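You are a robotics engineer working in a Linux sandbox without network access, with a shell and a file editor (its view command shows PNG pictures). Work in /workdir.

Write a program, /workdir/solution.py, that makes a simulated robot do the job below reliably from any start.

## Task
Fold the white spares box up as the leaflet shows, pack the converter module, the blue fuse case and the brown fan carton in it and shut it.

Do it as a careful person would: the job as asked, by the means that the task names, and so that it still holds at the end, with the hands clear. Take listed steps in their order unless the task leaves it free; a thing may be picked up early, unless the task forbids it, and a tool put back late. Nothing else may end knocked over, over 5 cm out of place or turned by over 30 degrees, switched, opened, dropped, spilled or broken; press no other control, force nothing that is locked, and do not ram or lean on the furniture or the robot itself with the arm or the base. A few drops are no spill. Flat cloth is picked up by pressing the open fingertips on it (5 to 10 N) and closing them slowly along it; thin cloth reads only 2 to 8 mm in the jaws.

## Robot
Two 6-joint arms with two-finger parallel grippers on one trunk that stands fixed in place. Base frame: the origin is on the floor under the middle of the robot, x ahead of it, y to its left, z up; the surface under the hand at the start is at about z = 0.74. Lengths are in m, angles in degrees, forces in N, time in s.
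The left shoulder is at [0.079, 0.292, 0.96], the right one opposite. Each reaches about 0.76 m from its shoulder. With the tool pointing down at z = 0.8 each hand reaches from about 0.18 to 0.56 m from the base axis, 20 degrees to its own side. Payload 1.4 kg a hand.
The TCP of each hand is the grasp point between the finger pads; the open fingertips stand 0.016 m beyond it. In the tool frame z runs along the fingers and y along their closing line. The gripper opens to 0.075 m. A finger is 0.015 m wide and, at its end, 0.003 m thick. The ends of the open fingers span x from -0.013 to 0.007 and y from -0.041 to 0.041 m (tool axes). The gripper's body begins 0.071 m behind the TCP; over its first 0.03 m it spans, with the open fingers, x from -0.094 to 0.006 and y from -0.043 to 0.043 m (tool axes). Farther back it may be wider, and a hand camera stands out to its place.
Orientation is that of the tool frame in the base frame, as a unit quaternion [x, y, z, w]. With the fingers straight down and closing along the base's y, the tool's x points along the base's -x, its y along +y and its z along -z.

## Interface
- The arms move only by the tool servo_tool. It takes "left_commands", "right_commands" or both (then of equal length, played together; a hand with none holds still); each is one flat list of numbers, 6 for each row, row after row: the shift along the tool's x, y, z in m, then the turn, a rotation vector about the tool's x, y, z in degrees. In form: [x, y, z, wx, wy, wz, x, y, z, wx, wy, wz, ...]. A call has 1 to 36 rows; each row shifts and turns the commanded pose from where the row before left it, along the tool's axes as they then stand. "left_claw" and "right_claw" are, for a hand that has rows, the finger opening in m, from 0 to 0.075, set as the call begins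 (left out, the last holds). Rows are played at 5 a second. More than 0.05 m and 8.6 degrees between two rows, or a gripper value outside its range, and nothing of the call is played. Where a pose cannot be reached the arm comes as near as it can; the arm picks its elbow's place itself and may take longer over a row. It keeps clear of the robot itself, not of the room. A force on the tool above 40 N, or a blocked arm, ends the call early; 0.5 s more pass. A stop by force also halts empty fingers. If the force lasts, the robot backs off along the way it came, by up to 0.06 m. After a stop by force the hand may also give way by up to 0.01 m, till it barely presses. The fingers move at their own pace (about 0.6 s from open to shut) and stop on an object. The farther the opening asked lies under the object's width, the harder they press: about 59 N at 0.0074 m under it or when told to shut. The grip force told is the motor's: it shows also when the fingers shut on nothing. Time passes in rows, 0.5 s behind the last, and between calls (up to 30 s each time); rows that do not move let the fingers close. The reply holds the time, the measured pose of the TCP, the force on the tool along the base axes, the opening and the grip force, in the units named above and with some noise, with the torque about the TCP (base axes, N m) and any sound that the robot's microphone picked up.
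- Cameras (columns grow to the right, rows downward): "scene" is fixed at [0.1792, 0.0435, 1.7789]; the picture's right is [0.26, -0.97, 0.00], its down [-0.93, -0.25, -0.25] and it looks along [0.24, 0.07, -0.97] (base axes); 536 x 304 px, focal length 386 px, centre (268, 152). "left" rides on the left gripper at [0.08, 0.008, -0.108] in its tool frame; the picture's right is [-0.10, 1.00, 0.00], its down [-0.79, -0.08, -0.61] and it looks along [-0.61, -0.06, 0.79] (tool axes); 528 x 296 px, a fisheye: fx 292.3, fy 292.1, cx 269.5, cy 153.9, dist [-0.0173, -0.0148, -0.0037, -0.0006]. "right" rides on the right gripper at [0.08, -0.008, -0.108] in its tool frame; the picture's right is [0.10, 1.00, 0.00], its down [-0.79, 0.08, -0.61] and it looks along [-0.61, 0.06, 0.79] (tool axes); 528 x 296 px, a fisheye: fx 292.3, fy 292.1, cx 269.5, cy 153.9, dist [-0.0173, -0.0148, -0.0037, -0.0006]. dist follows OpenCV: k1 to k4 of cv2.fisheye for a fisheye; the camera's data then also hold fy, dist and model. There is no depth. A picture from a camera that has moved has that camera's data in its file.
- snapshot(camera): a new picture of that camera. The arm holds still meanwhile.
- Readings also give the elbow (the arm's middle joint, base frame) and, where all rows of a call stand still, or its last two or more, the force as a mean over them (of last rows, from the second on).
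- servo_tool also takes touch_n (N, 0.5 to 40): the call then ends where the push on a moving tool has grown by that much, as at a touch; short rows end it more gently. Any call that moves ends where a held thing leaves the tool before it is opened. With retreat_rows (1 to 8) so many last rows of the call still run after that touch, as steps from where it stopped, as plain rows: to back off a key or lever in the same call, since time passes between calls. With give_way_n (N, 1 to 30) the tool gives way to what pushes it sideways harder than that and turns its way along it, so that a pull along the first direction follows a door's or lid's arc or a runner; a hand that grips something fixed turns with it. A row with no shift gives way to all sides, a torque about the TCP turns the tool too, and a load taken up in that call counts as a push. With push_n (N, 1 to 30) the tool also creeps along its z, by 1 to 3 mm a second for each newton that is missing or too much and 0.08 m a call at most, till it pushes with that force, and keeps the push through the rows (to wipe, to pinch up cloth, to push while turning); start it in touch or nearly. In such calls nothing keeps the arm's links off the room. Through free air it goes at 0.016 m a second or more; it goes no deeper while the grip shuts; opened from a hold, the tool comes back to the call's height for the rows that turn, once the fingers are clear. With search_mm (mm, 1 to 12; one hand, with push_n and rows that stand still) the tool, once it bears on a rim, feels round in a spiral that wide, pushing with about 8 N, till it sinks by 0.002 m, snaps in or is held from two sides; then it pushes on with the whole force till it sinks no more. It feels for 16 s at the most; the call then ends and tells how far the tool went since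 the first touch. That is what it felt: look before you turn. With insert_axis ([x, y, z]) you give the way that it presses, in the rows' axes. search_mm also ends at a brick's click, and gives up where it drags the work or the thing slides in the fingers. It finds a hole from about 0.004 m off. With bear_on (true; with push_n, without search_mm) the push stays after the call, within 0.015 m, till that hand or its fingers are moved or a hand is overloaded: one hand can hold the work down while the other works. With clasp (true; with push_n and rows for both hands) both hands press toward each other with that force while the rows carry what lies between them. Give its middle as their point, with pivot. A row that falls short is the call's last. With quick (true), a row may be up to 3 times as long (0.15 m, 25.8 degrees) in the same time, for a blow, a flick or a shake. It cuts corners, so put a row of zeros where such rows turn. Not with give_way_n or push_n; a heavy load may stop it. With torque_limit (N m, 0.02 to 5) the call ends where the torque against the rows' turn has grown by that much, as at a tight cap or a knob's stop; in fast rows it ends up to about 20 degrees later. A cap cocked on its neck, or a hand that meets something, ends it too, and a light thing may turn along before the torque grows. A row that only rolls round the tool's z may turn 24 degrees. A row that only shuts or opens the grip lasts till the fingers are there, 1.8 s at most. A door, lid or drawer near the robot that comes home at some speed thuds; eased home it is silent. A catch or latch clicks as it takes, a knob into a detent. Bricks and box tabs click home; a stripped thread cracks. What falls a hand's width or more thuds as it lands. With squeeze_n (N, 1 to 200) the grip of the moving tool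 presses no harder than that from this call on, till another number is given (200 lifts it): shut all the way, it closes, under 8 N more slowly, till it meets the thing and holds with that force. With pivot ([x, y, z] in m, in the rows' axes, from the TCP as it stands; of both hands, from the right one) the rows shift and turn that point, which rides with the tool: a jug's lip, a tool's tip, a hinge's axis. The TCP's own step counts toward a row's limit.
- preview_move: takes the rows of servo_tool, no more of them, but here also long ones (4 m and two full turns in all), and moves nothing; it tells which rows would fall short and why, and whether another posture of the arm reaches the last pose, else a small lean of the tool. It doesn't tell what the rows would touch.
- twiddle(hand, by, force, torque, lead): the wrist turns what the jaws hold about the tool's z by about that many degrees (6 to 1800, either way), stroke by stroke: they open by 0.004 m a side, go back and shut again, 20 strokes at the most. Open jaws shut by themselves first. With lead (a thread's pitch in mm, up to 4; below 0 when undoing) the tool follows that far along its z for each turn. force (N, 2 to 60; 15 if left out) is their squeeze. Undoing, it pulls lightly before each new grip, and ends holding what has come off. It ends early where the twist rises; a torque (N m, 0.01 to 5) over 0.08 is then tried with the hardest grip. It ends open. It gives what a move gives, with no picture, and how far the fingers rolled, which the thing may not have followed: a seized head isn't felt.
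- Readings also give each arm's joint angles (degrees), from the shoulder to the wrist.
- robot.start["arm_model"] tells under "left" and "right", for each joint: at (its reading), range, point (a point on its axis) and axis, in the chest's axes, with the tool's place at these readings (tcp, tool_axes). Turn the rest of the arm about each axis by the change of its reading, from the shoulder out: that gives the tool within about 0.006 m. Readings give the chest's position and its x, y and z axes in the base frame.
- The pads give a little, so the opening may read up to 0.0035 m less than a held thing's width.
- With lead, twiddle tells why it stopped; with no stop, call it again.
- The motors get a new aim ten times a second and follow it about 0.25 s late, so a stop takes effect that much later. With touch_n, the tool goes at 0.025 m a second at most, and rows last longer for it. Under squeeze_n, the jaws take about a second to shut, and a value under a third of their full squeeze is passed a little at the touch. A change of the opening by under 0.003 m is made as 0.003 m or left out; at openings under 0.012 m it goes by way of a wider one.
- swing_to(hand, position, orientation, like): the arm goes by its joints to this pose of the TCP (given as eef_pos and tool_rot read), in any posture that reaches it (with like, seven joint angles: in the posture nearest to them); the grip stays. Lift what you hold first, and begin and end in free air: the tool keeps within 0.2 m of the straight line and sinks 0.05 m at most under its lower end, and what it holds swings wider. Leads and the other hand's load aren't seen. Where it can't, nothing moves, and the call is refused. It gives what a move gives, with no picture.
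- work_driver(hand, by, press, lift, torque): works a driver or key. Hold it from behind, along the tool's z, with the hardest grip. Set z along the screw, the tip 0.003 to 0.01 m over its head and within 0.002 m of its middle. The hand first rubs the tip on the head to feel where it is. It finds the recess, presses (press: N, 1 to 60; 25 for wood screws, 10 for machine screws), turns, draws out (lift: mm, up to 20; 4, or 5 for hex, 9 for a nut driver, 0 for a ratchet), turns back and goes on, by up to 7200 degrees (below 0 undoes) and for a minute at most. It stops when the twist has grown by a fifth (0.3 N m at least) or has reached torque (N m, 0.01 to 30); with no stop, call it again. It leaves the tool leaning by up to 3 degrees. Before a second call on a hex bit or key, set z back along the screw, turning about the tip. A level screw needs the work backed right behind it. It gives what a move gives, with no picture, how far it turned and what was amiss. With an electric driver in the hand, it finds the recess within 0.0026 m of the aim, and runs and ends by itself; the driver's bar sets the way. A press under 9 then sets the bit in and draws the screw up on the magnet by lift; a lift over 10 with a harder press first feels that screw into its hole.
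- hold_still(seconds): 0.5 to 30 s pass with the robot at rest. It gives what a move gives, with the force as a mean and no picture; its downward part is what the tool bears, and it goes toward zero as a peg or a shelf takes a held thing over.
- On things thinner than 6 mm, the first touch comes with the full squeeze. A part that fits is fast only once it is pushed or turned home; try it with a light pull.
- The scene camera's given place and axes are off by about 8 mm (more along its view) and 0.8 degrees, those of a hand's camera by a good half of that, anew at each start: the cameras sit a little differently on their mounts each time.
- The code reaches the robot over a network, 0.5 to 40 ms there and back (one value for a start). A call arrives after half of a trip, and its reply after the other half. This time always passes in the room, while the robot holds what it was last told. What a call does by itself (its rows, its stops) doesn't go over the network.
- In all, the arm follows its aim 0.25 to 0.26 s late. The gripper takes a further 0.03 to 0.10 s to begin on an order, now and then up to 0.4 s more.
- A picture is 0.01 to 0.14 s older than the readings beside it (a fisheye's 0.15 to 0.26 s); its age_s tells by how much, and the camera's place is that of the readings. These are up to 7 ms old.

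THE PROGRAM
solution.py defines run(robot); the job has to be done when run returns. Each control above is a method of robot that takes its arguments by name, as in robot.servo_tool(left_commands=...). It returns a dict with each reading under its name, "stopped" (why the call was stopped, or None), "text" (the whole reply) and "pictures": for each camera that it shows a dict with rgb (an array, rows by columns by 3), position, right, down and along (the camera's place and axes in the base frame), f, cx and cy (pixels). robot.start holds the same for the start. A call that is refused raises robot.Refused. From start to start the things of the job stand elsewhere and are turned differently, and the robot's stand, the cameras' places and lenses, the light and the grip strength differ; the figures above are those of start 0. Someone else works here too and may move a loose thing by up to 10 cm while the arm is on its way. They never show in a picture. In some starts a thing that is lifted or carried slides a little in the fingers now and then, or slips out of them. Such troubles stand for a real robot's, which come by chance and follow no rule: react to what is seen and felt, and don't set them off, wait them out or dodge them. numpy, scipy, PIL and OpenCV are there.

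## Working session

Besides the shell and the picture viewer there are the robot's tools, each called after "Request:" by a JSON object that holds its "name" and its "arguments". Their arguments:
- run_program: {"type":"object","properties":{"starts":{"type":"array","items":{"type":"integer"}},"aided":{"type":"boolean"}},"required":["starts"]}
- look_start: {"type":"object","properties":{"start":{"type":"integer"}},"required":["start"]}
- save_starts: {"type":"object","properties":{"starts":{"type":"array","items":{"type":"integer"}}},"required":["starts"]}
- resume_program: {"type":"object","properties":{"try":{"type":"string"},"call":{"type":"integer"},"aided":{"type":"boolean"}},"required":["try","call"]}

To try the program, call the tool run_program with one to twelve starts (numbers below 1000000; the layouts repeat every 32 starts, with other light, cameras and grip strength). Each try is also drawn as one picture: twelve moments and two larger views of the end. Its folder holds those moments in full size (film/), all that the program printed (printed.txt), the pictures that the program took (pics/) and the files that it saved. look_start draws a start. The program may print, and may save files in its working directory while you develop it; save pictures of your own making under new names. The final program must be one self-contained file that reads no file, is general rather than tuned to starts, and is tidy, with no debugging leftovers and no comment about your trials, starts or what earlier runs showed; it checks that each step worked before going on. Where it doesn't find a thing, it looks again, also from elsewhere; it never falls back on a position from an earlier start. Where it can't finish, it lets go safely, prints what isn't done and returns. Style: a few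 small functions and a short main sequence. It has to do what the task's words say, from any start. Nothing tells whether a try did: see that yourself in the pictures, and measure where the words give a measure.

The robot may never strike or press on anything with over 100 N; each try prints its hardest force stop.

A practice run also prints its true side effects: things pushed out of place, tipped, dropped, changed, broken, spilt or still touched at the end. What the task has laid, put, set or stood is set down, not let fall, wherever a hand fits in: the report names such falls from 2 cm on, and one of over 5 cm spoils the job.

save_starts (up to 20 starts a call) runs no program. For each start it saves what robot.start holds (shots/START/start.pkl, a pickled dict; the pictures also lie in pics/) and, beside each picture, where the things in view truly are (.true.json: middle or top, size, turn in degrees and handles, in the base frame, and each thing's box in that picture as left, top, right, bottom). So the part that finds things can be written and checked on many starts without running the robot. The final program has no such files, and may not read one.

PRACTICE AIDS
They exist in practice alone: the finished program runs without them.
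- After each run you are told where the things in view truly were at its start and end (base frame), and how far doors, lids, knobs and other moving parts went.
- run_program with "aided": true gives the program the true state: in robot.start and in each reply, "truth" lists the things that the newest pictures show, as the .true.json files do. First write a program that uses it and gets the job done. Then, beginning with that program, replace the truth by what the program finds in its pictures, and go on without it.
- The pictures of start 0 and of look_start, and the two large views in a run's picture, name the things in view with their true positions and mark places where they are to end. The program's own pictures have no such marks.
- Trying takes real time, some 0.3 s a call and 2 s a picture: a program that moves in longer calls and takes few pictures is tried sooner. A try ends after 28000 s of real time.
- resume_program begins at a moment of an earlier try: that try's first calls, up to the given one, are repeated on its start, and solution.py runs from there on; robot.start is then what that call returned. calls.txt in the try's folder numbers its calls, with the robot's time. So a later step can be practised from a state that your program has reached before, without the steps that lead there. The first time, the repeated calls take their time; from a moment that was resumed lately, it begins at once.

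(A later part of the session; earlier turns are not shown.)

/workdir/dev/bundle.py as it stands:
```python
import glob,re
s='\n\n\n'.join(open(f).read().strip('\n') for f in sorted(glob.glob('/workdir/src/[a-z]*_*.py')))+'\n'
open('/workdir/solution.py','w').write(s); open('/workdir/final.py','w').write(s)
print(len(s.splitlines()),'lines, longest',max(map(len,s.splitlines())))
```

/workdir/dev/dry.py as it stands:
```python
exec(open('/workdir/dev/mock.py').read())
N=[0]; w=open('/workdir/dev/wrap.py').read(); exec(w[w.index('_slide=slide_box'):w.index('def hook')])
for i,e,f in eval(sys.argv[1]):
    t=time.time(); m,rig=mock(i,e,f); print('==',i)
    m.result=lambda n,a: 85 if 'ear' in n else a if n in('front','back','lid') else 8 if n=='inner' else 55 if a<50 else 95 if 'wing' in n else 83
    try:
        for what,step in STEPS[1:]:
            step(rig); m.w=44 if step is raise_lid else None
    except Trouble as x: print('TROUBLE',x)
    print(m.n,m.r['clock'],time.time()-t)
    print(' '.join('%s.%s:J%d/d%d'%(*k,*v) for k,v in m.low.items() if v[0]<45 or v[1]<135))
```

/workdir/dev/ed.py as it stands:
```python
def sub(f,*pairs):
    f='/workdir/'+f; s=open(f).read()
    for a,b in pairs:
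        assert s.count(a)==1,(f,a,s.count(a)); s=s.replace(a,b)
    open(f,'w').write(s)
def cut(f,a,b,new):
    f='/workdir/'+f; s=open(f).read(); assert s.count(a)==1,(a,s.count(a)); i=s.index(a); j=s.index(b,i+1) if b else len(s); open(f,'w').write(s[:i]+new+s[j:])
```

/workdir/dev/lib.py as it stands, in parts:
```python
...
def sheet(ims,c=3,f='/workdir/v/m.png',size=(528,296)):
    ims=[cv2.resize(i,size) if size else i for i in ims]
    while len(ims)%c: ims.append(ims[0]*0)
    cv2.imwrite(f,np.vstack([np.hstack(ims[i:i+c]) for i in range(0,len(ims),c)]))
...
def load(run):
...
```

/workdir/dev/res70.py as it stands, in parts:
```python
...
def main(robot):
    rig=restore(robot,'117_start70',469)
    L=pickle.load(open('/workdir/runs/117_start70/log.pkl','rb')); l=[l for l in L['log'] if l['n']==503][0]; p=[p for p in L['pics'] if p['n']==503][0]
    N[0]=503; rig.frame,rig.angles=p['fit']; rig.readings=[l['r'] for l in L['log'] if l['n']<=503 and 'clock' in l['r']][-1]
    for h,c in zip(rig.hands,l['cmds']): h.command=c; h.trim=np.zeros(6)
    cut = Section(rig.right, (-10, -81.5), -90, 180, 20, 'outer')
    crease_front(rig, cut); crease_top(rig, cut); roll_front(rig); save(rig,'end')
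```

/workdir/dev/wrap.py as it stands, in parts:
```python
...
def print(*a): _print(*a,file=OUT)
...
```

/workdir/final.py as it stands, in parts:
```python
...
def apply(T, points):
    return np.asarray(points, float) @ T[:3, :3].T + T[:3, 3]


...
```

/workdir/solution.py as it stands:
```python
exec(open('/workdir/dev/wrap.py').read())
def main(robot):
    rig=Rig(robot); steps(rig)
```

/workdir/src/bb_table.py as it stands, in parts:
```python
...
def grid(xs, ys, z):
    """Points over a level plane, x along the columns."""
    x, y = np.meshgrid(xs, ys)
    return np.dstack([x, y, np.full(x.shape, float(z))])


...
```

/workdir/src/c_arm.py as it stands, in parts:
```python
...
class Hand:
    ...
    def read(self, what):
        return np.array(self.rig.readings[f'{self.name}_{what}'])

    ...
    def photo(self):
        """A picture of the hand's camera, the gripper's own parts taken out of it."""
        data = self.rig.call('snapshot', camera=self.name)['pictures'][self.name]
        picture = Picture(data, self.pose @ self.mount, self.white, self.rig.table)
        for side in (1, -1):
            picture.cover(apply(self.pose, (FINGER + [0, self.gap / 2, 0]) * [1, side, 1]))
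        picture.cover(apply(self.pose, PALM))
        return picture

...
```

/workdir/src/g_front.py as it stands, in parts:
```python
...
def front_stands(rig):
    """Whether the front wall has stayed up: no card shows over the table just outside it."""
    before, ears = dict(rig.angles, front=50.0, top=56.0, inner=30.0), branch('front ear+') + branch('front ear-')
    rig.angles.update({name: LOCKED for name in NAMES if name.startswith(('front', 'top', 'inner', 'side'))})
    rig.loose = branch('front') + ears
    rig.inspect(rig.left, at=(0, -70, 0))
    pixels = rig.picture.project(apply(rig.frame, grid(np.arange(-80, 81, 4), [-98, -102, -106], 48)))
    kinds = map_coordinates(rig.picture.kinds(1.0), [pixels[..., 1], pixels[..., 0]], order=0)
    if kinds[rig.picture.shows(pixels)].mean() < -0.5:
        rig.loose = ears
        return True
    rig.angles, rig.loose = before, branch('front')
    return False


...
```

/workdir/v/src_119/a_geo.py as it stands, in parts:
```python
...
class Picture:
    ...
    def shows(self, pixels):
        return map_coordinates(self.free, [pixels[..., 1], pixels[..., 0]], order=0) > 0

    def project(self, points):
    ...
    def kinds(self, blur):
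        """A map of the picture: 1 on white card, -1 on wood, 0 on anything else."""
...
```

Request:
{"name": "run_program", "arguments": {"starts": [70,89,90,91,94], "aided": true}}

```text
start 70: the program ran to its end; ended at 1667 s after 862 calls; force stops 0; side effects: none; picture: runs/120_start70/film.png
truly, at the start (base frame, m): white spares box middle [0.381, 0.34, 0.741], turned -29.0 degrees; converter module middle [0.519, -0.032, 0.749], turned -93.0 degrees; white spares box inside top [0.382, 0.342, 0.743], turned -29.0 degrees; blue fuse case middle [0.361, -0.171, 0.749], turned -147.0 degrees; brown fan carton middle [0.375, -0.019, 0.749], turned -35.0 degrees; white spares box front wall middle [0.329, 0.245, 0.741], turned to -0.0 degrees (shut 90.0, open 0.0); white spares box wall top middle [0.315, 0.219, 0.741], turned to -0.0 degrees (shut 90.0, open 0.0); white spares box inner wall middle [0.301, 0.193, 0.741], turned to -0.0 degrees (shut 90.0, open 0.0); white spares box left front ear middle [0.217, 0.307, 0.741], turned to -0.0 degrees (shut 90.0, open 0.0); white spares box right front ear middle [0.442, 0.185, 0.741], turned to -0.0 degrees (shut 90.0, open 0.0); white spares box left side middle [0.269, 0.402, 0.741], turned to 0.0 degrees (shut 90.0, open 0.0); white spares box right side middle [0.494, 0.279, 0.741], turned to 0.0 degrees (shut 90.0, open 0.0); white spares box back wall middle [0.433, 0.436, 0.741], turned to -0.0 degrees (shut 90.0, open 0.0); white spares box left back ear middle [0.32, 0.496, 0.741], turned to 0.0 degrees (shut 90.0, open 0.0); white spares box right back ear middle [0.545, 0.374, 0.741], turned to 0.0 degrees (shut 90.0, open 0.0); leaflet middle [0.684, 0.256, 0.873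], turned -101.0 degrees
truly, at the end (base frame, m): white spares box middle [0.418, 0.187, 0.741], turned 0.0 degrees; converter module middle [0.521, -0.112, 0.749], turned -93.0 degrees; white spares box inside top [0.418, 0.189, 0.743], turned 0.0 degrees; blue fuse case middle [0.361, -0.171, 0.749], turned -147.0 degrees; brown fan carton middle [0.325, -0.103, 0.749], turned -36.0 degrees; white spares box left side middle [0.316, 0.187, 0.768], turned to 88.9 degrees (shut 90.0, open 0.0); white spares box wall top middle [0.418, 0.108, 0.795], turned to 81.3 degrees (shut 90.0, open 0.0); white spares box left back ear middle [0.345, 0.269, 0.769], turned to 83.5 degrees (shut 90.0, open 0.0); white spares box inner wall middle [0.418, 0.112, 0.769], turned to 97.8 degrees (shut 90.0, open 0.0); white spares box front wall middle [0.418, 0.105, 0.768], turned to 89.5 degrees (shut 90.0, open 0.0); white spares box back wall middle [0.418, 0.295, 0.742], turned to 0.1 degrees (shut 90.0, open 0.0); white spares box right back ear middle [0.491, 0.269, 0.769], turned to 83.3 degrees (shut 90.0, open 0.0); white spares box right side middle [0.52, 0.187, 0.768], turned to 88.9 degrees (shut 90.0, open 0.0); white spares box left lid wing middle [0.301, 0.402, 0.742], turned to 0.0 degrees (shut 90.0, open 0.0); white spares box lid middle [0.418, 0.398, 0.742], turned to -0.1 degrees (shut 90.0, open 0.0); white spares box right lid wing middle [0.536, 0.402, 0.742], turned to 0.1 degrees (shut 90.0, open 0.0)
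truly, parts that move: white spares box front wall turns from 90 (shut) to 0 (open) degrees: -0 at the start, -1.8 to 91.8 on the way, 89.5 at the end; white spares box wall top turns from 90 (shut) to 0 (open) degrees: -0 at the start, -0.1 to 95.6 on the way, 81.3 at the end; white spares box inner wall turns from 90 (shut) to 0 (open) degrees: -0 at the start, -0 to 110.1 on the way, 97.8 at the end; white spares box left front ear turns from 90 (shut) to 0 (open) degrees: -0 at the start, -3.5 to 140.8 on the way, 89.6 at the end; white spares box right front ear turns from 90 (shut) to 0 (open) degrees: -0 at the start, -3.3 to 140.5 on the way, 89.6 at the end; white spares box left side turns from 90 (shut) to 0 (open) degrees: 0 at the start, 0 to 136.3 on the way, 88.9 at the end; white spares box right side turns from 90 (shut) to 0 (open) degrees: 0 at the start, 0 to 136.2 on the way, 88.9 at the end; white spares box back wall turns from 90 (shut) to 0 (open) degrees: -0 at the start, -0.9 to 0.2 on the way, 0.1 at the end

start 89: the program ran to its end; ended at 2135 s after 1035 calls; force stops 1, the hardest at 40 N; side effects: none; picture: runs/120_start89/film.png
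truly, at the start (base frame, m): white spares box middle [0.439, 0.118, 0.741], turned 20.0 degrees; converter module middle [0.328, -0.174, 0.749], turned -17.0 degrees; white spares box inside top [0.438, 0.12, 0.743], turned 20.0 degrees; blue fuse case middle [0.521, -0.123, 0.749], turned 72.0 degrees; brown fan carton middle [0.515, -0.277, 0.749], turned -137.0 degrees; white spares box left side middle [0.318, 0.076, 0.741], turned to 0.0 degrees (shut 90.0, open 0.0); white spares box left back ear middle [0.282, 0.177, 0.741], turned to 0.0 degrees (shut 90.0, open 0.0); white spares box back wall middle [0.403, 0.221, 0.741], turned to -0.0 degrees (shut 90.0, open 0.0); white spares box left front ear middle [0.354, -0.026, 0.741], turned to -0.0 degrees (shut 90.0, open 0.0); white spares box left lid wing middle [0.256, 0.282, 0.741], turned to 0.0 degrees (shut 90.0, open 0.0); white spares box lid middle [0.368, 0.318, 0.741], turned to 0.0 degrees (shut 90.0, open 0.0); white spares box front wall middle [0.475, 0.016, 0.741], turned to -0.0 degrees (shut 90.0, open 0.0); white spares box wall top middle [0.485, -0.012, 0.741], turned to -0.0 degrees (shut 90.0, open 0.0); white spares box inner wall middle [0.495, -0.039, 0.741], turned to -0.0 degrees (shut 90.0, open 0.0); white spares box right side middle [0.56, 0.161, 0.741], turned to 0.0 degrees (shut 90.0, open 0.0); white spares box right back ear middle [0.523, 0.263, 0.741], turned to 0.0 degrees (shut 90.0, open 0.0)
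truly, at the end (base frame, m): white spares box middle [0.392, 0.034, 0.741], turned -1.0 degrees; converter module middle [0.361, 0.068, 0.752], turned -1.0 degrees; white spares box inside top [0.392, 0.035, 0.743], turned -1.0 degrees; blue fuse case middle [0.36, 0.008, 0.752], turned -1.0 degrees; brown fan carton middle [0.441, 0.026, 0.752], turned -90.0 degrees; white spares box left front ear middle [0.319, -0.043, 0.768], turned to 89.6 degrees (shut 90.0, open 0.0); white spares box wall top middle [0.391, -0.045, 0.795], turned to 90.5 degrees (shut 90.0, open 0.0); white spares box lid flap middle [0.391, -0.037, 0.773], turned to 87.6 degrees (shut 90.0, open 0.0); white spares box front wall middle [0.391, -0.048, 0.768], turned to 89.5 degrees (shut 90.0, open 0.0); white spares box inner wall middle [0.391, -0.041, 0.768], turned to 88.8 degrees (shut 90.0, open 0.0); white spares box left lid wing middle [0.298, 0.039, 0.775], turned to 97.4 degrees (shut 90.0, open 0.0); white spares box left side middle [0.291, 0.035, 0.768], turned to 89.5 degrees (shut 90.0, open 0.0); white spares box lid middle [0.392, 0.041, 0.795], turned to 92.0 degrees (shut 90.0, open 0.0); white spares box left back ear middle [0.321, 0.113, 0.768], turned to 89.5 degrees (shut 90.0, open 0.0); white spares box back wall middle [0.394, 0.116, 0.768], turned to 87.6 degrees (shut 90.0, open 0.0); white spares box right lid wing middle [0.488, 0.036, 0.775], turned to 92.6 degrees (shut 90.0, open 0.0)
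truly, parts that move: white spares box left side turns from 90 (shut) to 0 (open) degrees: 0 at the start, 0 to 137 on the way, 89.5 at the end; white spares box left back ear turns from 90 (shut) to 0 (open) degrees: 0 at the start, -4.9 to 140.7 on the way, 89.5 at the end; white spares box back wall turns from 90 (shut) to 0 (open) degrees: -0 at the start, -1.3 to 90.5 on the way, 87.6 at the end; white spares box left front ear turns from 90 (shut) to 0 (open) degrees: -0 at the start, -4.9 to 140.3 on the way, 89.6 at the end; white spares box left lid wing turns from 90 (shut) to 0 (open) degrees: 0 at the start, 0 to 163.9 on the way, 97.4 at the end; white spares box lid turns from 90 (shut) to 0 (open) degrees: 0 at the start, -0.3 to 92 on the way, 92 at the end; white spares box front wall turns from 90 (shut) to 0 (open) degrees: -0 at the start, -2.5 to 91.6 on the way, 89.5 at the end; white spares box wall top turns from 90 (shut) to 0 (open) degrees: -0 at the start, -0.1 to 103.4 on the way, 90.5 at the end

start 90: the program ran to its end; ended at 2345 s after 1149 calls; force stops 4, the hardest at 40 N; side effects: none; picture: runs/120_start90/film.png
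truly, at the start (base frame, m): white spares box middle [0.504, 0.171, 0.741], turned 45.0 degrees; converter module middle [0.642, -0.08, 0.749], turned 29.0 degrees; white spares box inside top [0.503, 0.172, 0.743], turned 45.0 degrees; blue fuse case middle [0.471, -0.202, 0.749], turned 39.0 degrees; brown fan carton middle [0.428, -0.052, 0.749], turned -120.0 degrees; white spares box left back ear middle [0.337, 0.157, 0.741], turned to 0.0 degrees (shut 90.0, open 0.0); white spares box back wall middle [0.427, 0.248, 0.741], turned to -0.0 degrees (shut 90.0, open 0.0); white spares box left lid wing middle [0.269, 0.24, 0.741], turned to 0.0 degrees (shut 90.0, open 0.0); white spares box left side middle [0.413, 0.08, 0.741], turned to 0.0 degrees (shut 90.0, open 0.0); white spares box lid middle [0.354, 0.321, 0.741], turned to -0.0 degrees (shut 90.0, open 0.0); white spares box left front ear middle [0.489, 0.005, 0.741], turned to -0.0 degrees (shut 90.0, open 0.0); white spares box lid flap middle [0.285, 0.39, 0.741], turned to 0.0 degrees (shut 90.0, open 0.0); white spares box right back ear middle [0.518, 0.338, 0.741], turned to 0.0 degrees (shut 90.0, open 0.0); white spares box front wall middle [0.58, 0.094, 0.741], turned to -0.0 degrees (shut 90.0, open 0.0); white spares box right lid wing middle [0.435, 0.406, 0.741], turned to 0.0 degrees (shut 90.0, open 0.0); white spares box right side middle [0.594, 0.262, 0.741], turned to 0.0 degrees (shut 90.0, open 0.0)
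truly, at the end (base frame, m): white spares box middle [0.413, 0.019, 0.741], turned -3.0 degrees; converter module middle [0.381, 0.051, 0.752], turned -3.0 degrees; white spares box inside top [0.413, 0.02, 0.743], turned -3.0 degrees; blue fuse case middle [0.376, -0.007, 0.752], turned -3.0 degrees; brown fan carton middle [0.456, 0.005, 0.752], turned -92.0 degrees; white spares box left front ear middle [0.337, -0.056, 0.768], turned to 89.6 degrees (shut 90.0, open 0.0); white spares box wall top middle [0.409, -0.06, 0.794], turned to 91.3 degrees (shut 90.0, open 0.0); white spares box lid flap middle [0.41, -0.052, 0.774], turned to 87.9 degrees (shut 90.0, open 0.0); white spares box left lid wing middle [0.319, 0.026, 0.775], turned to 96.4 degrees (shut 90.0, open 0.0); white spares box front wall middle [0.409, -0.063, 0.768], turned to 89.5 degrees (shut 90.0, open 0.0); white spares box inner wall middle [0.41, -0.056, 0.768], turned to 87.9 degrees (shut 90.0, open 0.0); white spares box left side middle [0.311, 0.023, 0.768], turned to 89.5 degrees (shut 90.0, open 0.0); white spares box lid middle [0.413, 0.026, 0.795], turned to 91.7 degrees (shut 90.0, open 0.0); white spares box left back ear middle [0.344, 0.1, 0.768], turned to 89.5 degrees (shut 90.0, open 0.0); white spares box back wall middle [0.417, 0.101, 0.768], turned to 87.6 degrees (shut 90.0, open 0.0); white spares box right lid wing middle [0.509, 0.018, 0.775], turned to 93.1 degrees (shut 90.0, open 0.0)
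truly, parts that move: white spares box left back ear turns from 90 (shut) to 0 (open) degrees: 0 at the start, -6.1 to 141.3 on the way, 89.5 at the end; white spares box back wall turns from 90 (shut) to 0 (open) degrees: -0 at the start, -1.2 to 90.5 on the way, 87.6 at the end; white spares box left lid wing turns from 90 (shut) to 0 (open) degrees: 0 at the start, 0 to 161.3 on the way, 96.4 at the end; white spares box left side turns from 90 (shut) to 0 (open) degrees: 0 at the start, 0 to 137.6 on the way, 89.5 at the end; white spares box lid turns from 90 (shut) to 0 (open) degrees: -0 at the start, -0.3 to 92 on the way, 91.7 at the end; white spares box left front ear turns from 90 (shut) to 0 (open) degrees: -0 at the start, -6.1 to 140 on the way, 89.6 at the end; white spares box lid flap turns from 90 (shut) to 0 (open) degrees: 0 at the start, 0 to 152.5 on the way, 87.9 at the end; white spares box right back ear turns from 90 (shut) to 0 (open) degrees: 0 at the start, -8.2 to 141.3 on the way, 89.5 at the end

start 91: the program ran to its end; ended at 2195 s after 1061 calls; force stops 5, the hardest at 40 N; side effects: none; picture: runs/120_start91/film.png
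truly, at the start (base frame, m): white spares box middle [0.342, 0.069, 0.741], turned 2.0 degrees; converter module middle [0.466, -0.216, 0.749], turned -91.0 degrees; white spares box inside top [0.342, 0.071, 0.743], turned 2.0 degrees; blue fuse case middle [0.348, -0.25, 0.749], turned -97.0 degrees; brown fan carton middle [0.544, -0.142, 0.749], turned -153.0 degrees; white spares box left side middle [0.214, 0.066, 0.741], turned to 0.0 degrees (shut 90.0, open 0.0); white spares box left front ear middle [0.217, -0.042, 0.741], turned to -0.0 degrees (shut 90.0, open 0.0); white spares box left back ear middle [0.212, 0.173, 0.741], turned to 0.0 degrees (shut 90.0, open 0.0); white spares box front wall middle [0.345, -0.039, 0.741], turned to -0.0 degrees (shut 90.0, open 0.0); white spares box back wall middle [0.34, 0.177, 0.741], turned to -0.0 degrees (shut 90.0, open 0.0); white spares box wall top middle [0.346, -0.069, 0.741], turned to -0.0 degrees (shut 90.0, open 0.0); white spares box inner wall middle [0.347, -0.098, 0.741], turned to -0.0 degrees (shut 90.0, open 0.0); white spares box right side middle [0.471, 0.073, 0.741], turned to 0.0 degrees (shut 90.0, open 0.0); white spares box left lid wing middle [0.219, 0.281, 0.741], turned to 0.0 degrees (shut 90.0, open 0.0); white spares box right front ear middle [0.473, -0.035, 0.741], turned to -0.0 degrees (shut 90.0, open 0.0); white spares box lid middle [0.337, 0.28, 0.741], turned to 0.0 degrees (shut 90.0, open 0.0)
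truly, at the end (base frame, m): white spares box middle [0.432, 0.017, 0.741], turned -3.0 degrees; converter module middle [0.407, 0.055, 0.752], turned 177.0 degrees; white spares box inside top [0.433, 0.019, 0.743], turned -3.0 degrees; blue fuse case middle [0.4, -0.009, 0.752], turned 177.0 degrees; brown fan carton middle [0.478, 0.004, 0.752], turned 176.0 degrees; white spares box left front ear middle [0.356, -0.057, 0.768], turned to 89.6 degrees (shut 90.0, open 0.0); white spares box wall top middle [0.428, -0.062, 0.795], turned to 90.0 degrees (shut 90.0, open 0.0); white spares box lid flap middle [0.428, -0.053, 0.775], turned to 88.2 degrees (shut 90.0, open 0.0); white spares box left lid wing middle [0.335, 0.026, 0.775], turned to 88.9 degrees (shut 90.0, open 0.0); white spares box front wall middle [0.428, -0.065, 0.768], turned to 89.5 degrees (shut 90.0, open 0.0); white spares box left side middle [0.331, 0.023, 0.768], turned to 89.5 degrees (shut 90.0, open 0.0); white spares box inner wall middle [0.428, -0.058, 0.768], turned to 89.2 degrees (shut 90.0, open 0.0); white spares box lid middle [0.433, 0.024, 0.796], turned to 91.4 degrees (shut 90.0, open 0.0); white spares box left back ear middle [0.365, 0.099, 0.768], turned to 89.5 degrees (shut 90.0, open 0.0); white spares box back wall middle [0.437, 0.099, 0.768], turned to 87.5 degrees (shut 90.0, open 0.0); white spares box right lid wing middle [0.529, 0.015, 0.776], turned to 91.7 degrees (shut 90.0, open 0.0)
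truly, parts that move: white spares box left side turns from 90 (shut) to 0 (open) degrees: 0 at the start, 0 to 136.7 on the way, 89.5 at the end; white spares box left front ear turns from 90 (shut) to 0 (open) degrees: -0 at the start, -4.3 to 139.8 on the way, 89.6 at the end; white spares box left back ear turns from 90 (shut) to 0 (open) degrees: 0 at the start, -4.3 to 141 on the way, 89.5 at the end; white spares box front wall turns from 90 (shut) to 0 (open) degrees: -0 at the start, -2.2 to 91.7 on the way, 89.5 at the end; white spares box back wall turns from 90 (shut) to 0 (open) degrees: -0 at the start, -1.5 to 90.5 on the way, 87.5 at the end; white spares box wall top turns from 90 (shut) to 0 (open) degrees: -0 at the start, -0.1 to 102.3 on the way, 90 at the end; white spares box inner wall turns from 90 (shut) to 0 (open) degrees: -0 at the start, -1.2 to 109.2 on the way, 89.2 at the end; white spares box right side turns from 90 (shut) to 0 (open) degrees: 0 at the start, 0 to 137.3 on the way, 89.5 at the end

start 94: the program ran to its end; ended at 2365 s after 1133 calls; force stops 3, the hardest at 40 N; side effects: none; picture: runs/120_start94/film.png
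truly, at the start (base frame, m): white spares box middle [0.404, 0.052, 0.741], turned 0.0 degrees; converter module middle [0.248, -0.262, 0.749], turned 104.0 degrees; white spares box inside top [0.404, 0.054, 0.743], turned 0.0 degrees; blue fuse case middle [0.411, -0.253, 0.749], turned -144.0 degrees; brown fan carton middle [0.503, -0.306, 0.749], turned -115.0 degrees; white spares box left side middle [0.276, 0.051, 0.741], turned to 0.0 degrees (shut 90.0, open 0.0); white spares box left back ear middle [0.276, 0.159, 0.741], turned to 0.0 degrees (shut 90.0, open 0.0); white spares box back wall middle [0.404, 0.16, 0.741], turned to -0.0 degrees (shut 90.0, open 0.0); white spares box left front ear middle [0.277, -0.056, 0.741], turned to -0.0 degrees (shut 90.0, open 0.0); white spares box front wall middle [0.405, -0.056, 0.741], turned to -0.0 degrees (shut 90.0, open 0.0); white spares box wall top middle [0.405, -0.086, 0.741], turned to -0.0 degrees (shut 90.0, open 0.0); white spares box left lid wing middle [0.285, 0.266, 0.741], turned to 0.0 degrees (shut 90.0, open 0.0); white spares box lid middle [0.403, 0.263, 0.741], turned to 0.0 degrees (shut 90.0, open 0.0); white spares box right side middle [0.533, 0.053, 0.741], turned to 0.0 degrees (shut 90.0, open 0.0); white spares box inner wall middle [0.406, -0.115, 0.741], turned to -0.0 degrees (shut 90.0, open 0.0); white spares box right back ear middle [0.532, 0.161, 0.741], turned to 0.0 degrees (shut 90.0, open 0.0)
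truly, at the end (base frame, m): white spares box middle [0.427, 0.026, 0.741], turned -3.0 degrees; converter module middle [0.397, 0.06, 0.752], turned -3.0 degrees; white spares box inside top [0.427, 0.028, 0.743], turned -3.0 degrees; blue fuse case middle [0.391, 0.002, 0.752], turned 177.0 degrees; brown fan carton middle [0.473, 0.012, 0.752], turned -93.0 degrees; white spares box left front ear middle [0.35, -0.048, 0.768], turned to 89.6 degrees (shut 90.0, open 0.0); white spares box wall top middle [0.423, -0.052, 0.794], turned to 92.4 degrees (shut 90.0, open 0.0); white spares box lid flap middle [0.423, -0.044, 0.773], turned to 87.7 degrees (shut 90.0, open 0.0); white spares box front wall middle [0.422, -0.055, 0.768], turned to 89.5 degrees (shut 90.0, open 0.0); white spares box inner wall middle [0.423, -0.048, 0.768], turned to 86.8 degrees (shut 90.0, open 0.0); white spares box left lid wing middle [0.332, 0.036, 0.775], turned to 94.7 degrees (shut 90.0, open 0.0); white spares box left side middle [0.326, 0.032, 0.768], turned to 89.5 degrees (shut 90.0, open 0.0); white spares box lid middle [0.428, 0.033, 0.795], turned to 92.0 degrees (shut 90.0, open 0.0); white spares box left back ear middle [0.36, 0.109, 0.768], turned to 89.5 degrees (shut 90.0, open 0.0); white spares box back wall middle [0.432, 0.109, 0.768], turned to 87.6 degrees (shut 90.0, open 0.0); white spares box right lid wing middle [0.525, 0.024, 0.775], turned to 88.1 degrees (shut 90.0, open 0.0)
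truly, parts that move: white spares box left side turns from 90 (shut) to 0 (open) degrees: 0 at the start, 0 to 136.8 on the way, 89.5 at the end; white spares box left back ear turns from 90 (shut) to 0 (open) degrees: 0 at the start, -4.5 to 141.5 on the way, 89.5 at the end; white spares box back wall turns from 90 (shut) to 0 (open) degrees: -0 at the start, -1.3 to 90.5 on the way, 87.6 at the end; white spares box left front ear turns from 90 (shut) to 0 (open) degrees: -0 at the start, -4.5 to 139.8 on the way, 89.6 at the end; white spares box front wall turns from 90 (shut) to 0 (open) degrees: -0 at the start, -1.5 to 91.6 on the way, 89.5 at the end; white spares box wall top turns from 90 (shut) to 0 (open) degrees: -0 at the start, -0.1 to 114.1 on the way, 92.4 at the end; white spares box left lid wing turns from 90 (shut) to 0 (open) degrees: 0 at the start, 0 to 160 on the way, 94.7 at the end; white spares box lid turns from 90 (shut) to 0 (open) degrees: 0 at the start, -0.3 to 92 on the way, 92 at the end
```

```bash
cd /workdir; python dev/sm.py 120; tail -42 runs/120_start70/out.txt | cut -c1-200; python - <<'E'
exec(open('/workdir/dev/lib.py').read())
for run in sorted(glob.glob('runs/120_start*/log.pkl')):
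    L=[l for l in pickle.load(open(run,'rb'))['log'] if 'clock' in l['r']]
    def rows(name): return [l for l in L if any(f.startswith(name) for f in l['by'])]
    A=lambda l:'%3.0f %3.0f %3.0f'%tuple(l['ang'].get(k,0) for k in('fw','wt','iw'))
    a=[l for l in rows('lift_inner_edge') if any(f.startswith(('ratchet','catch')) for f in l['by']) and not any(f.startswith('straddle') for f in l['by'])]
    mx=max(a,key=lambda l:l['ang'].get('wt',0)+l['ang'].get('iw',0)); c=rows('crease_top'); cm=max(c,key=lambda l:l['ang'].get('wt',0)+l['ang'].get('iw',0))
    print(run[5:16],' '.join('%.0f'%(1000*l['r']['left_finger_gap']) for l in a),'|',A(mx),'| ct',A(cm),A(c[-1]))
    for l in rows('tuck_flap')[-6:]:
        g=1000*l['r']['right_finger_gap']; t=apply(inv(l['frame'])@l['poses'][1],[[0,-g/2,TIP]])[0]; a=l['ang']
        print('   ',l['n'],'g%.0f'%g,np.round(t[1:]),'%3.0f+%2.0f/%3.0f'%(a.get('bw',0),a.get('lid',0),a.get('fl',0)),end='')
    print()
E
```

```text
120_start70 
 #29 survey t=60 S T S S T S S Dbr Dco 
 #122 make_room t=216 S sR:5 0/10@163 S 26 29 74 81 T S S sL:14 24 27 36 73 81 
 #394 fold_sides t=786 S S ebR:84 efR:84 ebL:84 efL:84 
 #479 fold_ears t=1056 S S S iw:6 
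 #619 crease_top t=1245 621MISS 626MISS 
 #667 raise_front t=1316 681!left(follow) 
 #682 roll_over t=1331 
 #692 pinch_home t=1357 
 #700 front_stands=False t=1369 702MISS 704MISS 708MISS 
 #731 raise_front t=1429 
 #745 roll_over t=1442 747 HEARD click, click 
 #750 pinch_home t=1450 
 #754 front_stands=False t=1459 756MISS 758MISS 762MISS 
 #784 raise_front t=1518 
 #794 roll_over t=1528 
 #804 pinch_home t=1554 
 #808 front_stands=False t=1563 810MISS 812MISS 816MISS 
 #838 raise_front t=1623 
 #848 roll_over t=1632 
 #858 pinch_home t=1658 
 #862 front_stands=False t=1668 TROUBLE the front wall's tabs don't catch
120_start89 
 #29 survey t=65 S T S T S 
 #85 make_room t=148 sR:13 20 28 34 S 72 82 S sL:18 33 70 82 
 #285 fold_sides t=593 S ebR:84 efR:84 ebL:84 efL:84 
 #362 fold_ears t=852 S iw:7/1@396 
 #484 crease_top t=1016 
 #524 raise_front t=1072 536!left(follow) 
 #539 roll_over t=1086 544 HEARD click, click 
 #547 pinch_home t=1106 
 #555 front_stands=True t=1120 
 #574 press_roll t=1166 
 #576 front_stands=True t=1169 
 #576 fold_front t=1169 C wR:18 28 35 74 97 C 701!F40(catch_edge) wL:15 24/19@729 35 73 98 fl:14/18@806 30 39 70 91 
 #882 crease_lid t=1840 bw:27/22@905 
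 #905 raise_lid t=1906 Dco 
 #973 pack_parts t=2011 
 #1007 swing_lid_over t=2066 
 #1027 tuck_flap t=2088 
 #1030 press_lid t=2124 
 #1035 lid_is_shut=True t=2134 
 #1035 shut_lid t=2134
120_start90 
 #29 survey t=61 S T T S Dbr Dco 
 #91 make_room t=175 sR:11 118!F40(catch_edge) 121!F40(ratchet) 22 30 S 171!F40(ratchet) 35 72 S 83 S T S sL:12 22 303!F40(ratchet) 28 30 32 33 S S 36 72 82 
 #444 fold_sides t=898 S ebR:84 efR:83 ebL:84 efL:84 
 #526 fold_ears t=1163 S iw:7/1@564 
 #650 crease_top t=1330 
 #693 raise_front t=1389 
 #707 roll_over t=1402 712 HEARD click, click 
 #715 pinch_home t=1422 
 #719 front_stands=True t=1432 
 #738 press_roll t=1478 
 #740 front_stands=True t=1482 
 #740 fold_front t=1482 C wR:16 27 36 73 98 C wL:20 35 73 97 fl:21 32 73 91 
 #1005 crease_lid t=2072 bw:28 
 #1027 raise_lid t=2137 
 #1088 pack_parts t=2225 
 #1122 swing_lid_over t=2280 
 #1141 tuck_flap t=2299 
 #1144 press_lid t=2334 
 #1149 lid_is_shut=True t=2345 
 #1149 shut_lid t=2345
120_start91 
 #29 survey t=64 S T S 
 #61 make_room t=114 sR:14 22 108!F40(ratchet) 27 31 73 82 S T 208!F40(ratchet) sL:14 21 247!F40(ratchet) 28 31 S 73 81 
 #327 fold_sides t=675 S ebR:85 efR:84 ebL:84 efL:84 
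 #406 fold_ears t=937 S S iw:5/-1@449 
 #538 crease_top t=1117 
 #579 raise_front t=1174 588!F40(follow) 
 #594 roll_over t=1190 600 HEARD click, click 
 #603 pinch_home t=1213 
 #611 front_stands=True t=1226 
 #630 press_roll t=1273 
 #632 front_stands=True t=1276 
 #632 fold_front t=1276 C wR:17 668!F40(ratchet) 28 35 74 97 C wL:19 29 35 74 89 fl:19 31 73 89 
 #915 crease_lid t=1910 bw:37/26@939 
 #939 raise_lid t=1978 
 #1003 pack_parts t=2076 
 #1037 swing_lid_over t=2132 
 #1053 tuck_flap t=2148 
 #1056 press_lid t=2184 
 #1061 lid_is_shut=True t=2195 
 #1061 shut_lid t=2195
120_start94 
 #29 survey t=68 S T S 
 #60 make_room t=116 sR:9 86!F40(ratchet) 18 106!F40(ratchet) 24 33 145!F40(fold_up,ratchet) 62 81 S S sL:18 21 26 30 73 81 
 #304 fold_sides t=626 S S ebR:84 efR:85 ebL:84 efL:83 
 #391 fold_ears t=900 S S iw:7/0@434 
 #524 crease_top t=1081 
 #566 raise_front t=1139 
 #580 roll_over t=1153 585 HEARD click, click 
 #588 pinch_home t=1174 
 #592 front_stands=True t=1183 
 #612 press_roll t=1231 
 #614 front_stands=True t=1234 
 #614 fold_front t=1234 C wR:11/7@640 11 C 22 28 31 74 96 C wL:19 27 33 74 86 96 fl:19 29 73 88 
 #962 crease_lid t=2018 bw:18/23@983 
 #983 raise_lid t=2083 Dco 
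 #1073 pack_parts t=2240 
 #1107 swing_lid_over t=2296 
 #1125 tuck_flap t=2318 
 #1128 press_lid t=2354 
 #1133 lid_is_shut=True t=2365 
 #1133 shut_lid t=2365
394 slide [436. 242.   4.] [400 270]
402 slide [412. 264.   4.] [400 270]
430 l see [(173, 0.97)] [410 268   3] e[-18   2  -1  -1] ebR 85/84
442 l see [(124, 0.99)] [417 266   3] e[-14   0   0   0] efR 84/84
462 l see [(249, 0.98)] [410 268   3] e[-20   2   0   0] ebL 84/84
474 l see [(216, 0.96)] [411 265   3] e[-18   0   1  -1] efL 84/84
## 479 fold_ears t=1056 real 1409 sL 82 ebL 84 efL 84 efR 84 sR 81 ebR 84
479 slide [409. 266.   3.] [400 176]
487 slide [406. 219.   2.] [400 176]
495 slide [403. 199.   1.] [400 176]
530 l see [(76, 0.87)] [406 188   1] e[-15   1   2   0] iw 8/6
## 619 crease_top t=1245 real 1663 sL 81 ebL 84 efL 83 iw 10 fw 9 wt 56 efR 83 sR 81 ebR 84
621 l MISS [(39, 0.81), (36, 0.77), (11, 0.41)] [406 192   1] e[-14   3  -3   0] 
626 l MISS [(43, 0.86), (44, 0.88), (5, 0.19)] [400 188   0] e[-20  -1   0  -1] 
## 667 raise_front t=1316 real 1759 sL 80 ebL 84 efL 89 iw 10 fw 83 wt 54 efR 89 sR 80 ebR 84
681 STOP stopped in row 1 (right hand): the held thing left the tool ['follow:814', 'go:783', 'play:646']
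## 682 roll_over t=1331 real 1784 sL 89 ebL 84 efL 90 iw 109 fw 90 wt 70 efR 90 sR 89 ebR 84
## 692 pinch_home t=1357 real 1835 sL 89 ebL 84 efL 90 iw 102 fw 90 wt 77 efR 90 sR 89 ebR 84
## 700 front_stands=False t=1369 real 1854 sL 89 ebL 84 efL 90 iw 102 fw 90 wt 77 efR 90 sR 89 ebR 84
702 l MISS [(46, 0.71), (47, 0.73), (47, 0.73)] [414 190   0] e[ -4   3 -11   0] fw 50/90 wt 56/77 iw 30/102
704 l MISS [(157, 0.74), (109, 0.59), (109, 0.59)] [414 190   0] e[ -4   3 -11   0] fw 50/90 wt 56/77 iw 30/102
708 l MISS [(53, 0.71), (53, 0.72), (8, 0.2)] [397 187   0] e[-21   0  -1   0] fw 50/90 wt 56/77 iw 30/102
## 731 raise_front t=1429 real 1940 sL 89 ebL 84 efL 90 iw 102 fw 90 wt 78 efR 90 sR 89 ebR 84
## 745 roll_over t=1442 real 1959 sL 89 ebL 84 efL 90 iw 101 fw 90 wt 78 efR 90 sR 89 ebR 84
747 HEARD click, click
## 750 pinch_home t=1450 real 1972 sL 89 ebL 84 efL 90 iw 99 fw 90 wt 80 efR 90 sR 89 ebR 84
## 754 front_stands=False t=1459 real 1986 sL 89 ebL 84 efL 90 iw 99 fw 90 wt 80 efR 90 sR 89 ebR 84
756 l MISS [(50, 0.78), (49, 0.74), (14, 0.58)] [414 190   0] e[ -4   3 -11   0] fw 50/90 wt 56/80 iw 30/99
758 l MISS [(135, 0.6), (158, 0.75), (157, 0.74)] [414 190   0] e[ -4   3 -11   0] fw 50/90 wt 56/80 iw 30/99
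762 l MISS [(55, 0.71), (56, 0.73), (9, 0.23)] [397 187   0] e[-21   0   1   0] fw 50/90 wt 56/80 iw 30/99
## 784 raise_front t=1518 real 2068 sL 89 ebL 84 efL 90 iw 99 fw 90 wt 80 efR 90 sR 89 ebR 83
## 794 roll_over t=1528 real 2082 sL 89 ebL 84 efL 90 iw 99 fw 90 wt 80 efR 90 sR 89 ebR 83
## 804 pinch_home t=1554 real 2133 sL 89 ebL 84 efL 90 iw 98 fw 90 wt 81 efR 90 sR 89 ebR 83
## 808 front_stands=False t=1563 real 2147 sL 89 ebL 84 efL 90 iw 98 fw 90 wt 81 efR 90 sR 89 ebR 83
810 l MISS [(53, 0.78), (52, 0.76), (14, 0.67)] [414 190   0] e[ -4   3 -10   0] fw 50/90 wt 56/81 iw 30/98
812 l MISS [(131, 0.59), (161, 0.76), (161, 0.76)] [414 190   0] e[ -4   3 -10   0] fw 50/90 wt 56/81 iw 30/98
816 l MISS [(56, 0.71), (55, 0.72), (9, 0.23)] [397 187   0] e[-21   0   1   0] fw 50/90 wt 56/81 iw 30/98
## 838 raise_front t=1623 real 2227 sL 89 ebL 84 efL 90 iw 98 fw 90 wt 81 efR 90 sR 89 ebR 83
## 848 roll_over t=1632 real 2241 sL 89 ebL 84 efL 90 iw 98 fw 90 wt 81 efR 90 sR 89 ebR 83
## 858 pinch_home t=1658 real 2291 sL 89 ebL 84 efL 90 iw 98 fw 90 wt 81 efR 90 sR 89 ebR 83
## 862 front_stands=False t=1668 real 2303 sL 89 ebL 84 efL 90 iw 98 fw 90 wt 81 efR 90 sR 89 ebR 83
TROUBLE the front wall's tabs don't catch
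120_start70 75 67 67 56 75 67 67 61 52 52 62 74 75 |  -0  17  24 | ct   0  96  19   9  56  10

120_start89 75 67 66 60 74 67 67 62 53 53 62 75 75 |  -0  25  16 | ct   0 103  11   9  60   3
    1022 g75 [-80. 103.]  90+65/ 64    1023 g66 [-68.  93.]  86+73/ 77    1024 g58 [-61.  91.]  86+74/ 91    1025 g58 [-63.  81.]  86+78/ 90    1026 g54 [-59.  85.]  86+77/100    1027 g54 [-62.  71.]  87+83/ 98
120_start90 75 66 66 62 74 67 67 61 53 53 62 75 75 |  -0  23  15 | ct   1 104  11   9  61   3
    1136 g75 [-81. 102.]  90+64/ 70    1137 g75 [-81. 102.]  90+64/ 70    1138 g75 [-81. 102.]  90+64/ 70    1139 g66 [-69.  93.]  90+68/ 93    1140 g58 [-61.  92.]  89+69/109    1141 g59 [-64.  74.]  86+80/108
120_start91 75 67 66 59 75 67 66 65 38 6 16 75 75 |  -0   6  -1 | ct   0 102   9  10  60   2
    1048 g75 [-81. 102.]  90+65/ 67    1049 g75 [-81. 102.]  90+65/ 67    1050 g75 [-81. 102.]  90+65/ 67    1051 g66 [-68.  95.]  88+70/ 88    1052 g58 [-59.  93.]  86+74/102    1053 g58 [-64.  73.]  87+84/100
120_start94 75 67 66 58 74 66 66 63 53 53 62 75 75 |  -0  24  15 | ct   0 114   9  10  62   1
    1120 g75 [-80. 102.]  90+66/ 64    1121 g66 [-70.  93.]  88+72/ 78    1122 g58 [-63.  90.]  87+74/ 90    1123 g58 [-64.  85.]  86+77/ 90    1124 g54 [-60.  85.]  86+78/100    1125 g54 [-64.  70.]  87+85/ 95
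```

```bash
cd /workdir; sed -n 155,168p src/a_geo.py; python - <<'E'
exec(open('/workdir/dev/lib.py').read())
ims=[]
for run in ['120_start70','119_start70','119_start94','117_start70','120_start89','120_start90','120_start91','120_start94']+['119_start%d'%k for k in (85,86,87,88,92,93,95)]:
    L=load(run); ns=[l for l in L['log'] if l['tool']=='snapshot' and any(f.startswith('front_stands') for f in l['by'])]
    o=[]
    for l in ns:
        p=[p for p in L['pics'] if p['n']==l['n']]
        if not p: continue
        later=[x for x in L['log'] if x['n']>l['n']]
        fr=later[0]['frame'] if later else l['frame']; P=p[0]['pic']
        px=P.project(apply(fr, grid(np.arange(-80, 81, 4), [-98, -102, -106], 48)))
        k=map_coordinates(P.kinds(1.0), [px[..., 1], px[..., 0]], order=0)[P.shows(px)]
        o.append('%d fw%.0f w%.2f c%.2f'%(l['n'],l['ang'].get('fw',0),(k<-.5).mean(),(k>.5).mean()))
        if len(ims)<6 and (run in('120_start70','119_start70','120_start89') ) and len(o)<3:
            im=P.data['rgb'][:,:,::-1].copy()
            for u in px.reshape(-1,2): cv2.circle(im,(int(u[0]),int(u[1])),1,(255,0,0),-1)
            cv2.putText(im,run+' '+o[-1],(4,14),0,.5,(0,255,0),1); ims.append(im)
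    print(run,o)
sheet(ims)
E
```

```text
    def kinds(self, blur):
        """A map of the picture: 1 on white card, -1 on wood, 0 on anything else."""
        r, _, b = np.moveaxis(self.rgb, 2, 0)
        card = (b > 0.72 * r) & (b > 0.42)
        wood = (b < 0.64 * r) & (r > 0.3)
        return cv2.GaussianBlur(card.astype(np.float32) - wood, (0, 0), blur)


120_start70 ['700 fw90 w0.30 c0.64', '754 fw90 w0.31 c0.60', '808 fw90 w0.33 c0.51', '862 fw90 w0.57 c0.33']
119_start70 ['648 fw52 w0.00 c1.00', '712 fw52 w0.00 c1.00', '779 fw52 w0.00 c1.00', '845 fw52 w0.00 c1.00']
119_start94 ['646 fw52 w0.00 c1.00', '714 fw52 w0.00 c1.00', '780 fw52 w0.00 c1.00', '849 fw52 w0.00 c1.00']
117_start70 ['668 fw52 w0.00 c1.00', '739 fw52 w0.00 c1.00', '809 fw52 w0.00 c1.00', '871 fw52 w0.00 c1.00']
120_start89 ['555 fw90 w1.00 c0.00', '576 fw90 w1.00 c0.00']
120_start90 ['719 fw90 w1.00 c0.00', '740 fw90 w1.00 c0.00']
120_start91 ['611 fw90 w1.00 c0.00', '632 fw90 w1.00 c0.00']
120_start94 ['592 fw90 w1.00 c0.00', '614 fw90 w1.00 c0.00']
119_start85 ['666 fw90 w1.00 c0.00', '686 fw90 w1.00 c0.00']
119_start86 ['835 fw90 w1.00 c0.00', '855 fw90 w1.00 c0.00']
119_start87 ['607 fw90 w1.00 c0.00', '627 fw90 w1.00 c0.00']
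119_start88 ['612 fw90 w1.00 c0.00', '632 fw90 w1.00 c0.00']
119_start92 ['716 fw90 w1.00 c0.00', '736 fw90 w1.00 c0.00']
119_start93 ['594 fw90 w1.00 c0.00', '616 fw90 w1.00 c0.00']
119_start95 ['726 fw90 w1.00 c0.00', '747 fw90 w1.00 c0.00']
```

View /workdir/v/m.png

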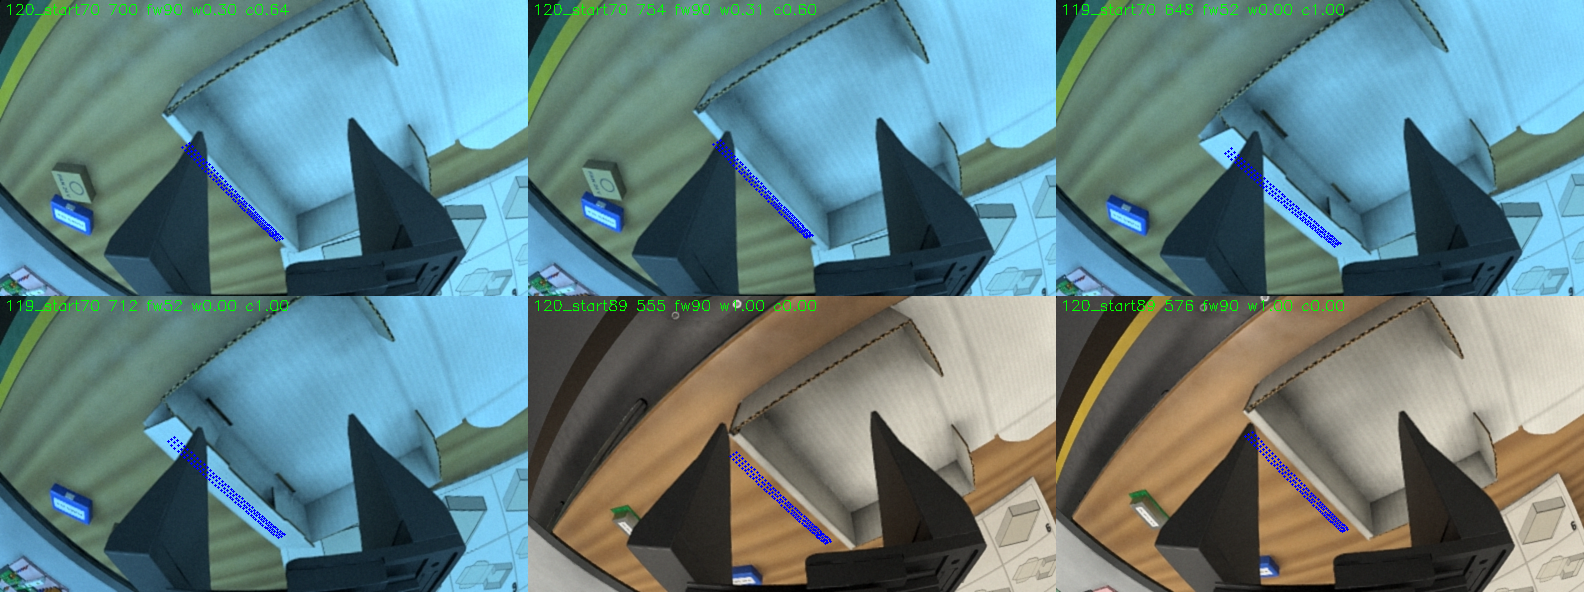

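```bash
cd /workdir; python - <<'E'
exec(open('/workdir/dev/ed.py').read())
sub('src/g_front.py',
('''    """Whether the front wall has stayed up: no card shows over the table just outside it."""
''','''    """Whether the front wall has stayed up: the table shows just outside it, or some of it once the tabs clicked."""
'''),
("    if kinds[rig.picture.shows(pixels)].mean() < -0.5:\n","    if kinds[rig.picture.shows(pixels)].mean() < (0.7 if rig.clicks >= 2 else -0.5):\n"))
E
grep -n "clicks" src/*.py; python dev/bundle.py; cp solution.py v/bundle_121.py; python -m pyflakes solution.py 2>&1 | head; grep -n -i "truth\|pickle\|open(\|debug\|trial\|run 1\|start [0-9]" solution.py; sed -n 1,25p solution.py; timeout 200 python dev/dry.py '[(15,378,765),(7,340,735)]' | grep -v "^0 " | tail -8; python -c "
import importlib.util as u; s=u.spec_from_file_location('s','/workdir/solution.py'); m=u.module_from_spec(s); s.loader.exec_module(m); print(m.run)"; cmp solution.py v/bundle_121.py
```

```text
src/d_rig.py:17:        self.clicks = 0   # heard so far
src/d_rig.py:24:        self.clicks += reply.get('heard', '').count('click')
src/g_front.py:100:        if hand.rig.clicks < 2:
src/g_front.py:115:    if kinds[rig.picture.shows(pixels)].mean() < (0.7 if rig.clicks >= 2 else -0.5):
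src/g_front.py:126:        if needed or rig.clicks < 2:
src/g_front.py:143:        rig.clicks = 0
1775 lines, longest 123
python3.13: No module named pyflakes
318:        trial = {**angles, name: angle}
319:        edges = Edges(picture, frame, trial)
320:        found, _, _, due = edges.find(picture, frame, trial, 2.5)
"""Fold the white spares box as its leaflet shows, pack the three spare parts in it and shut it.

Lengths are in mm and angles in degrees. The box frame lies on the table under the middle of the
box's floor, y toward the lid. A '+' in a panel's name means the +x side, away from the robot.
"""
import contextlib
import itertools

import cv2
import numpy as np
from scipy.ndimage import map_coordinates
from scipy.optimize import least_squares, minimize
from scipy.spatial.transform import Rotation

TABLE = 740.0   # height of the table top
CARD = 3.0      # thickness of the card
TIP = 15.4      # from the TCP to the fingertips
OPEN = 75.0     # widest opening of the fingers
X, Y, Z = np.eye(3)


class Trouble(Exception):
    """A step that can't be finished."""


== 15
509 1340.9000000000017 7.983105659484863
straddle.l:J39/d453 catch_edge.l:J40/d453 ratchet.l:J42/d461 fold_ear.l:J28/d175 pinch_home.r:J35/d139 press_roll.l:J57/d8 carry_box.l:J60/d3
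== 7
523 1356.3000000000015 8.45720887184143
press_roll.l:J69/d8 carry_box.l:J73/d4 raise_lid.l:J74/d129
<function run at 0x7fa97340afc0>
```

```bash
cd /workdir; grep -n "\bcandidate\b" src/*.py; sed -i 's/\btrial\b/candidate/g' src/b_box.py; python dev/bundle.py; cp solution.py v/bundle_121.py; sed -n 308,328p solution.py; python -m py_compile solution.py && echo ok
```

```text
1775 lines, longest 123
        pixels = picture.project(apply(turned, pairs) + shifts[:, None, None])
        seen = map_coordinates(kinds, [pixels[..., 1], pixels[..., 0]], order=0)
        score = (np.minimum(seen[:, 0], -seen[:, 1]) + 0.3 * (seen[:, 0] - seen[:, 1])).sum(1)
        best = max(best, (score.max(), pose(shifts[score.argmax()]) @ turned), key=lambda b: b[0])
    return best[1]


def search_angle(picture, frame, angles, name, low, high):
    """The angle of one crease, from low to high, that the picture bears out best; None if its panel doesn't show."""
    def evidence(angle):
        candidate = {**angles, name: angle}
        edges = Edges(picture, frame, candidate)
        found, _, _, due = edges.find(picture, frame, candidate, 2.5)
        own = np.isin(edges.owner, branch(name))
        return found.sum() - 0.6 * (due & ~found).sum() - abs(angle - angles[name]) / 20, found[own].sum(), angle
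    _, count, angle = max(map(evidence, np.arange(low, high + 1, 2.5)))
    return angle if count >= 9 else None


def branch(name):
    """The numbers of a panel and of all that hang on it."""
ok
```

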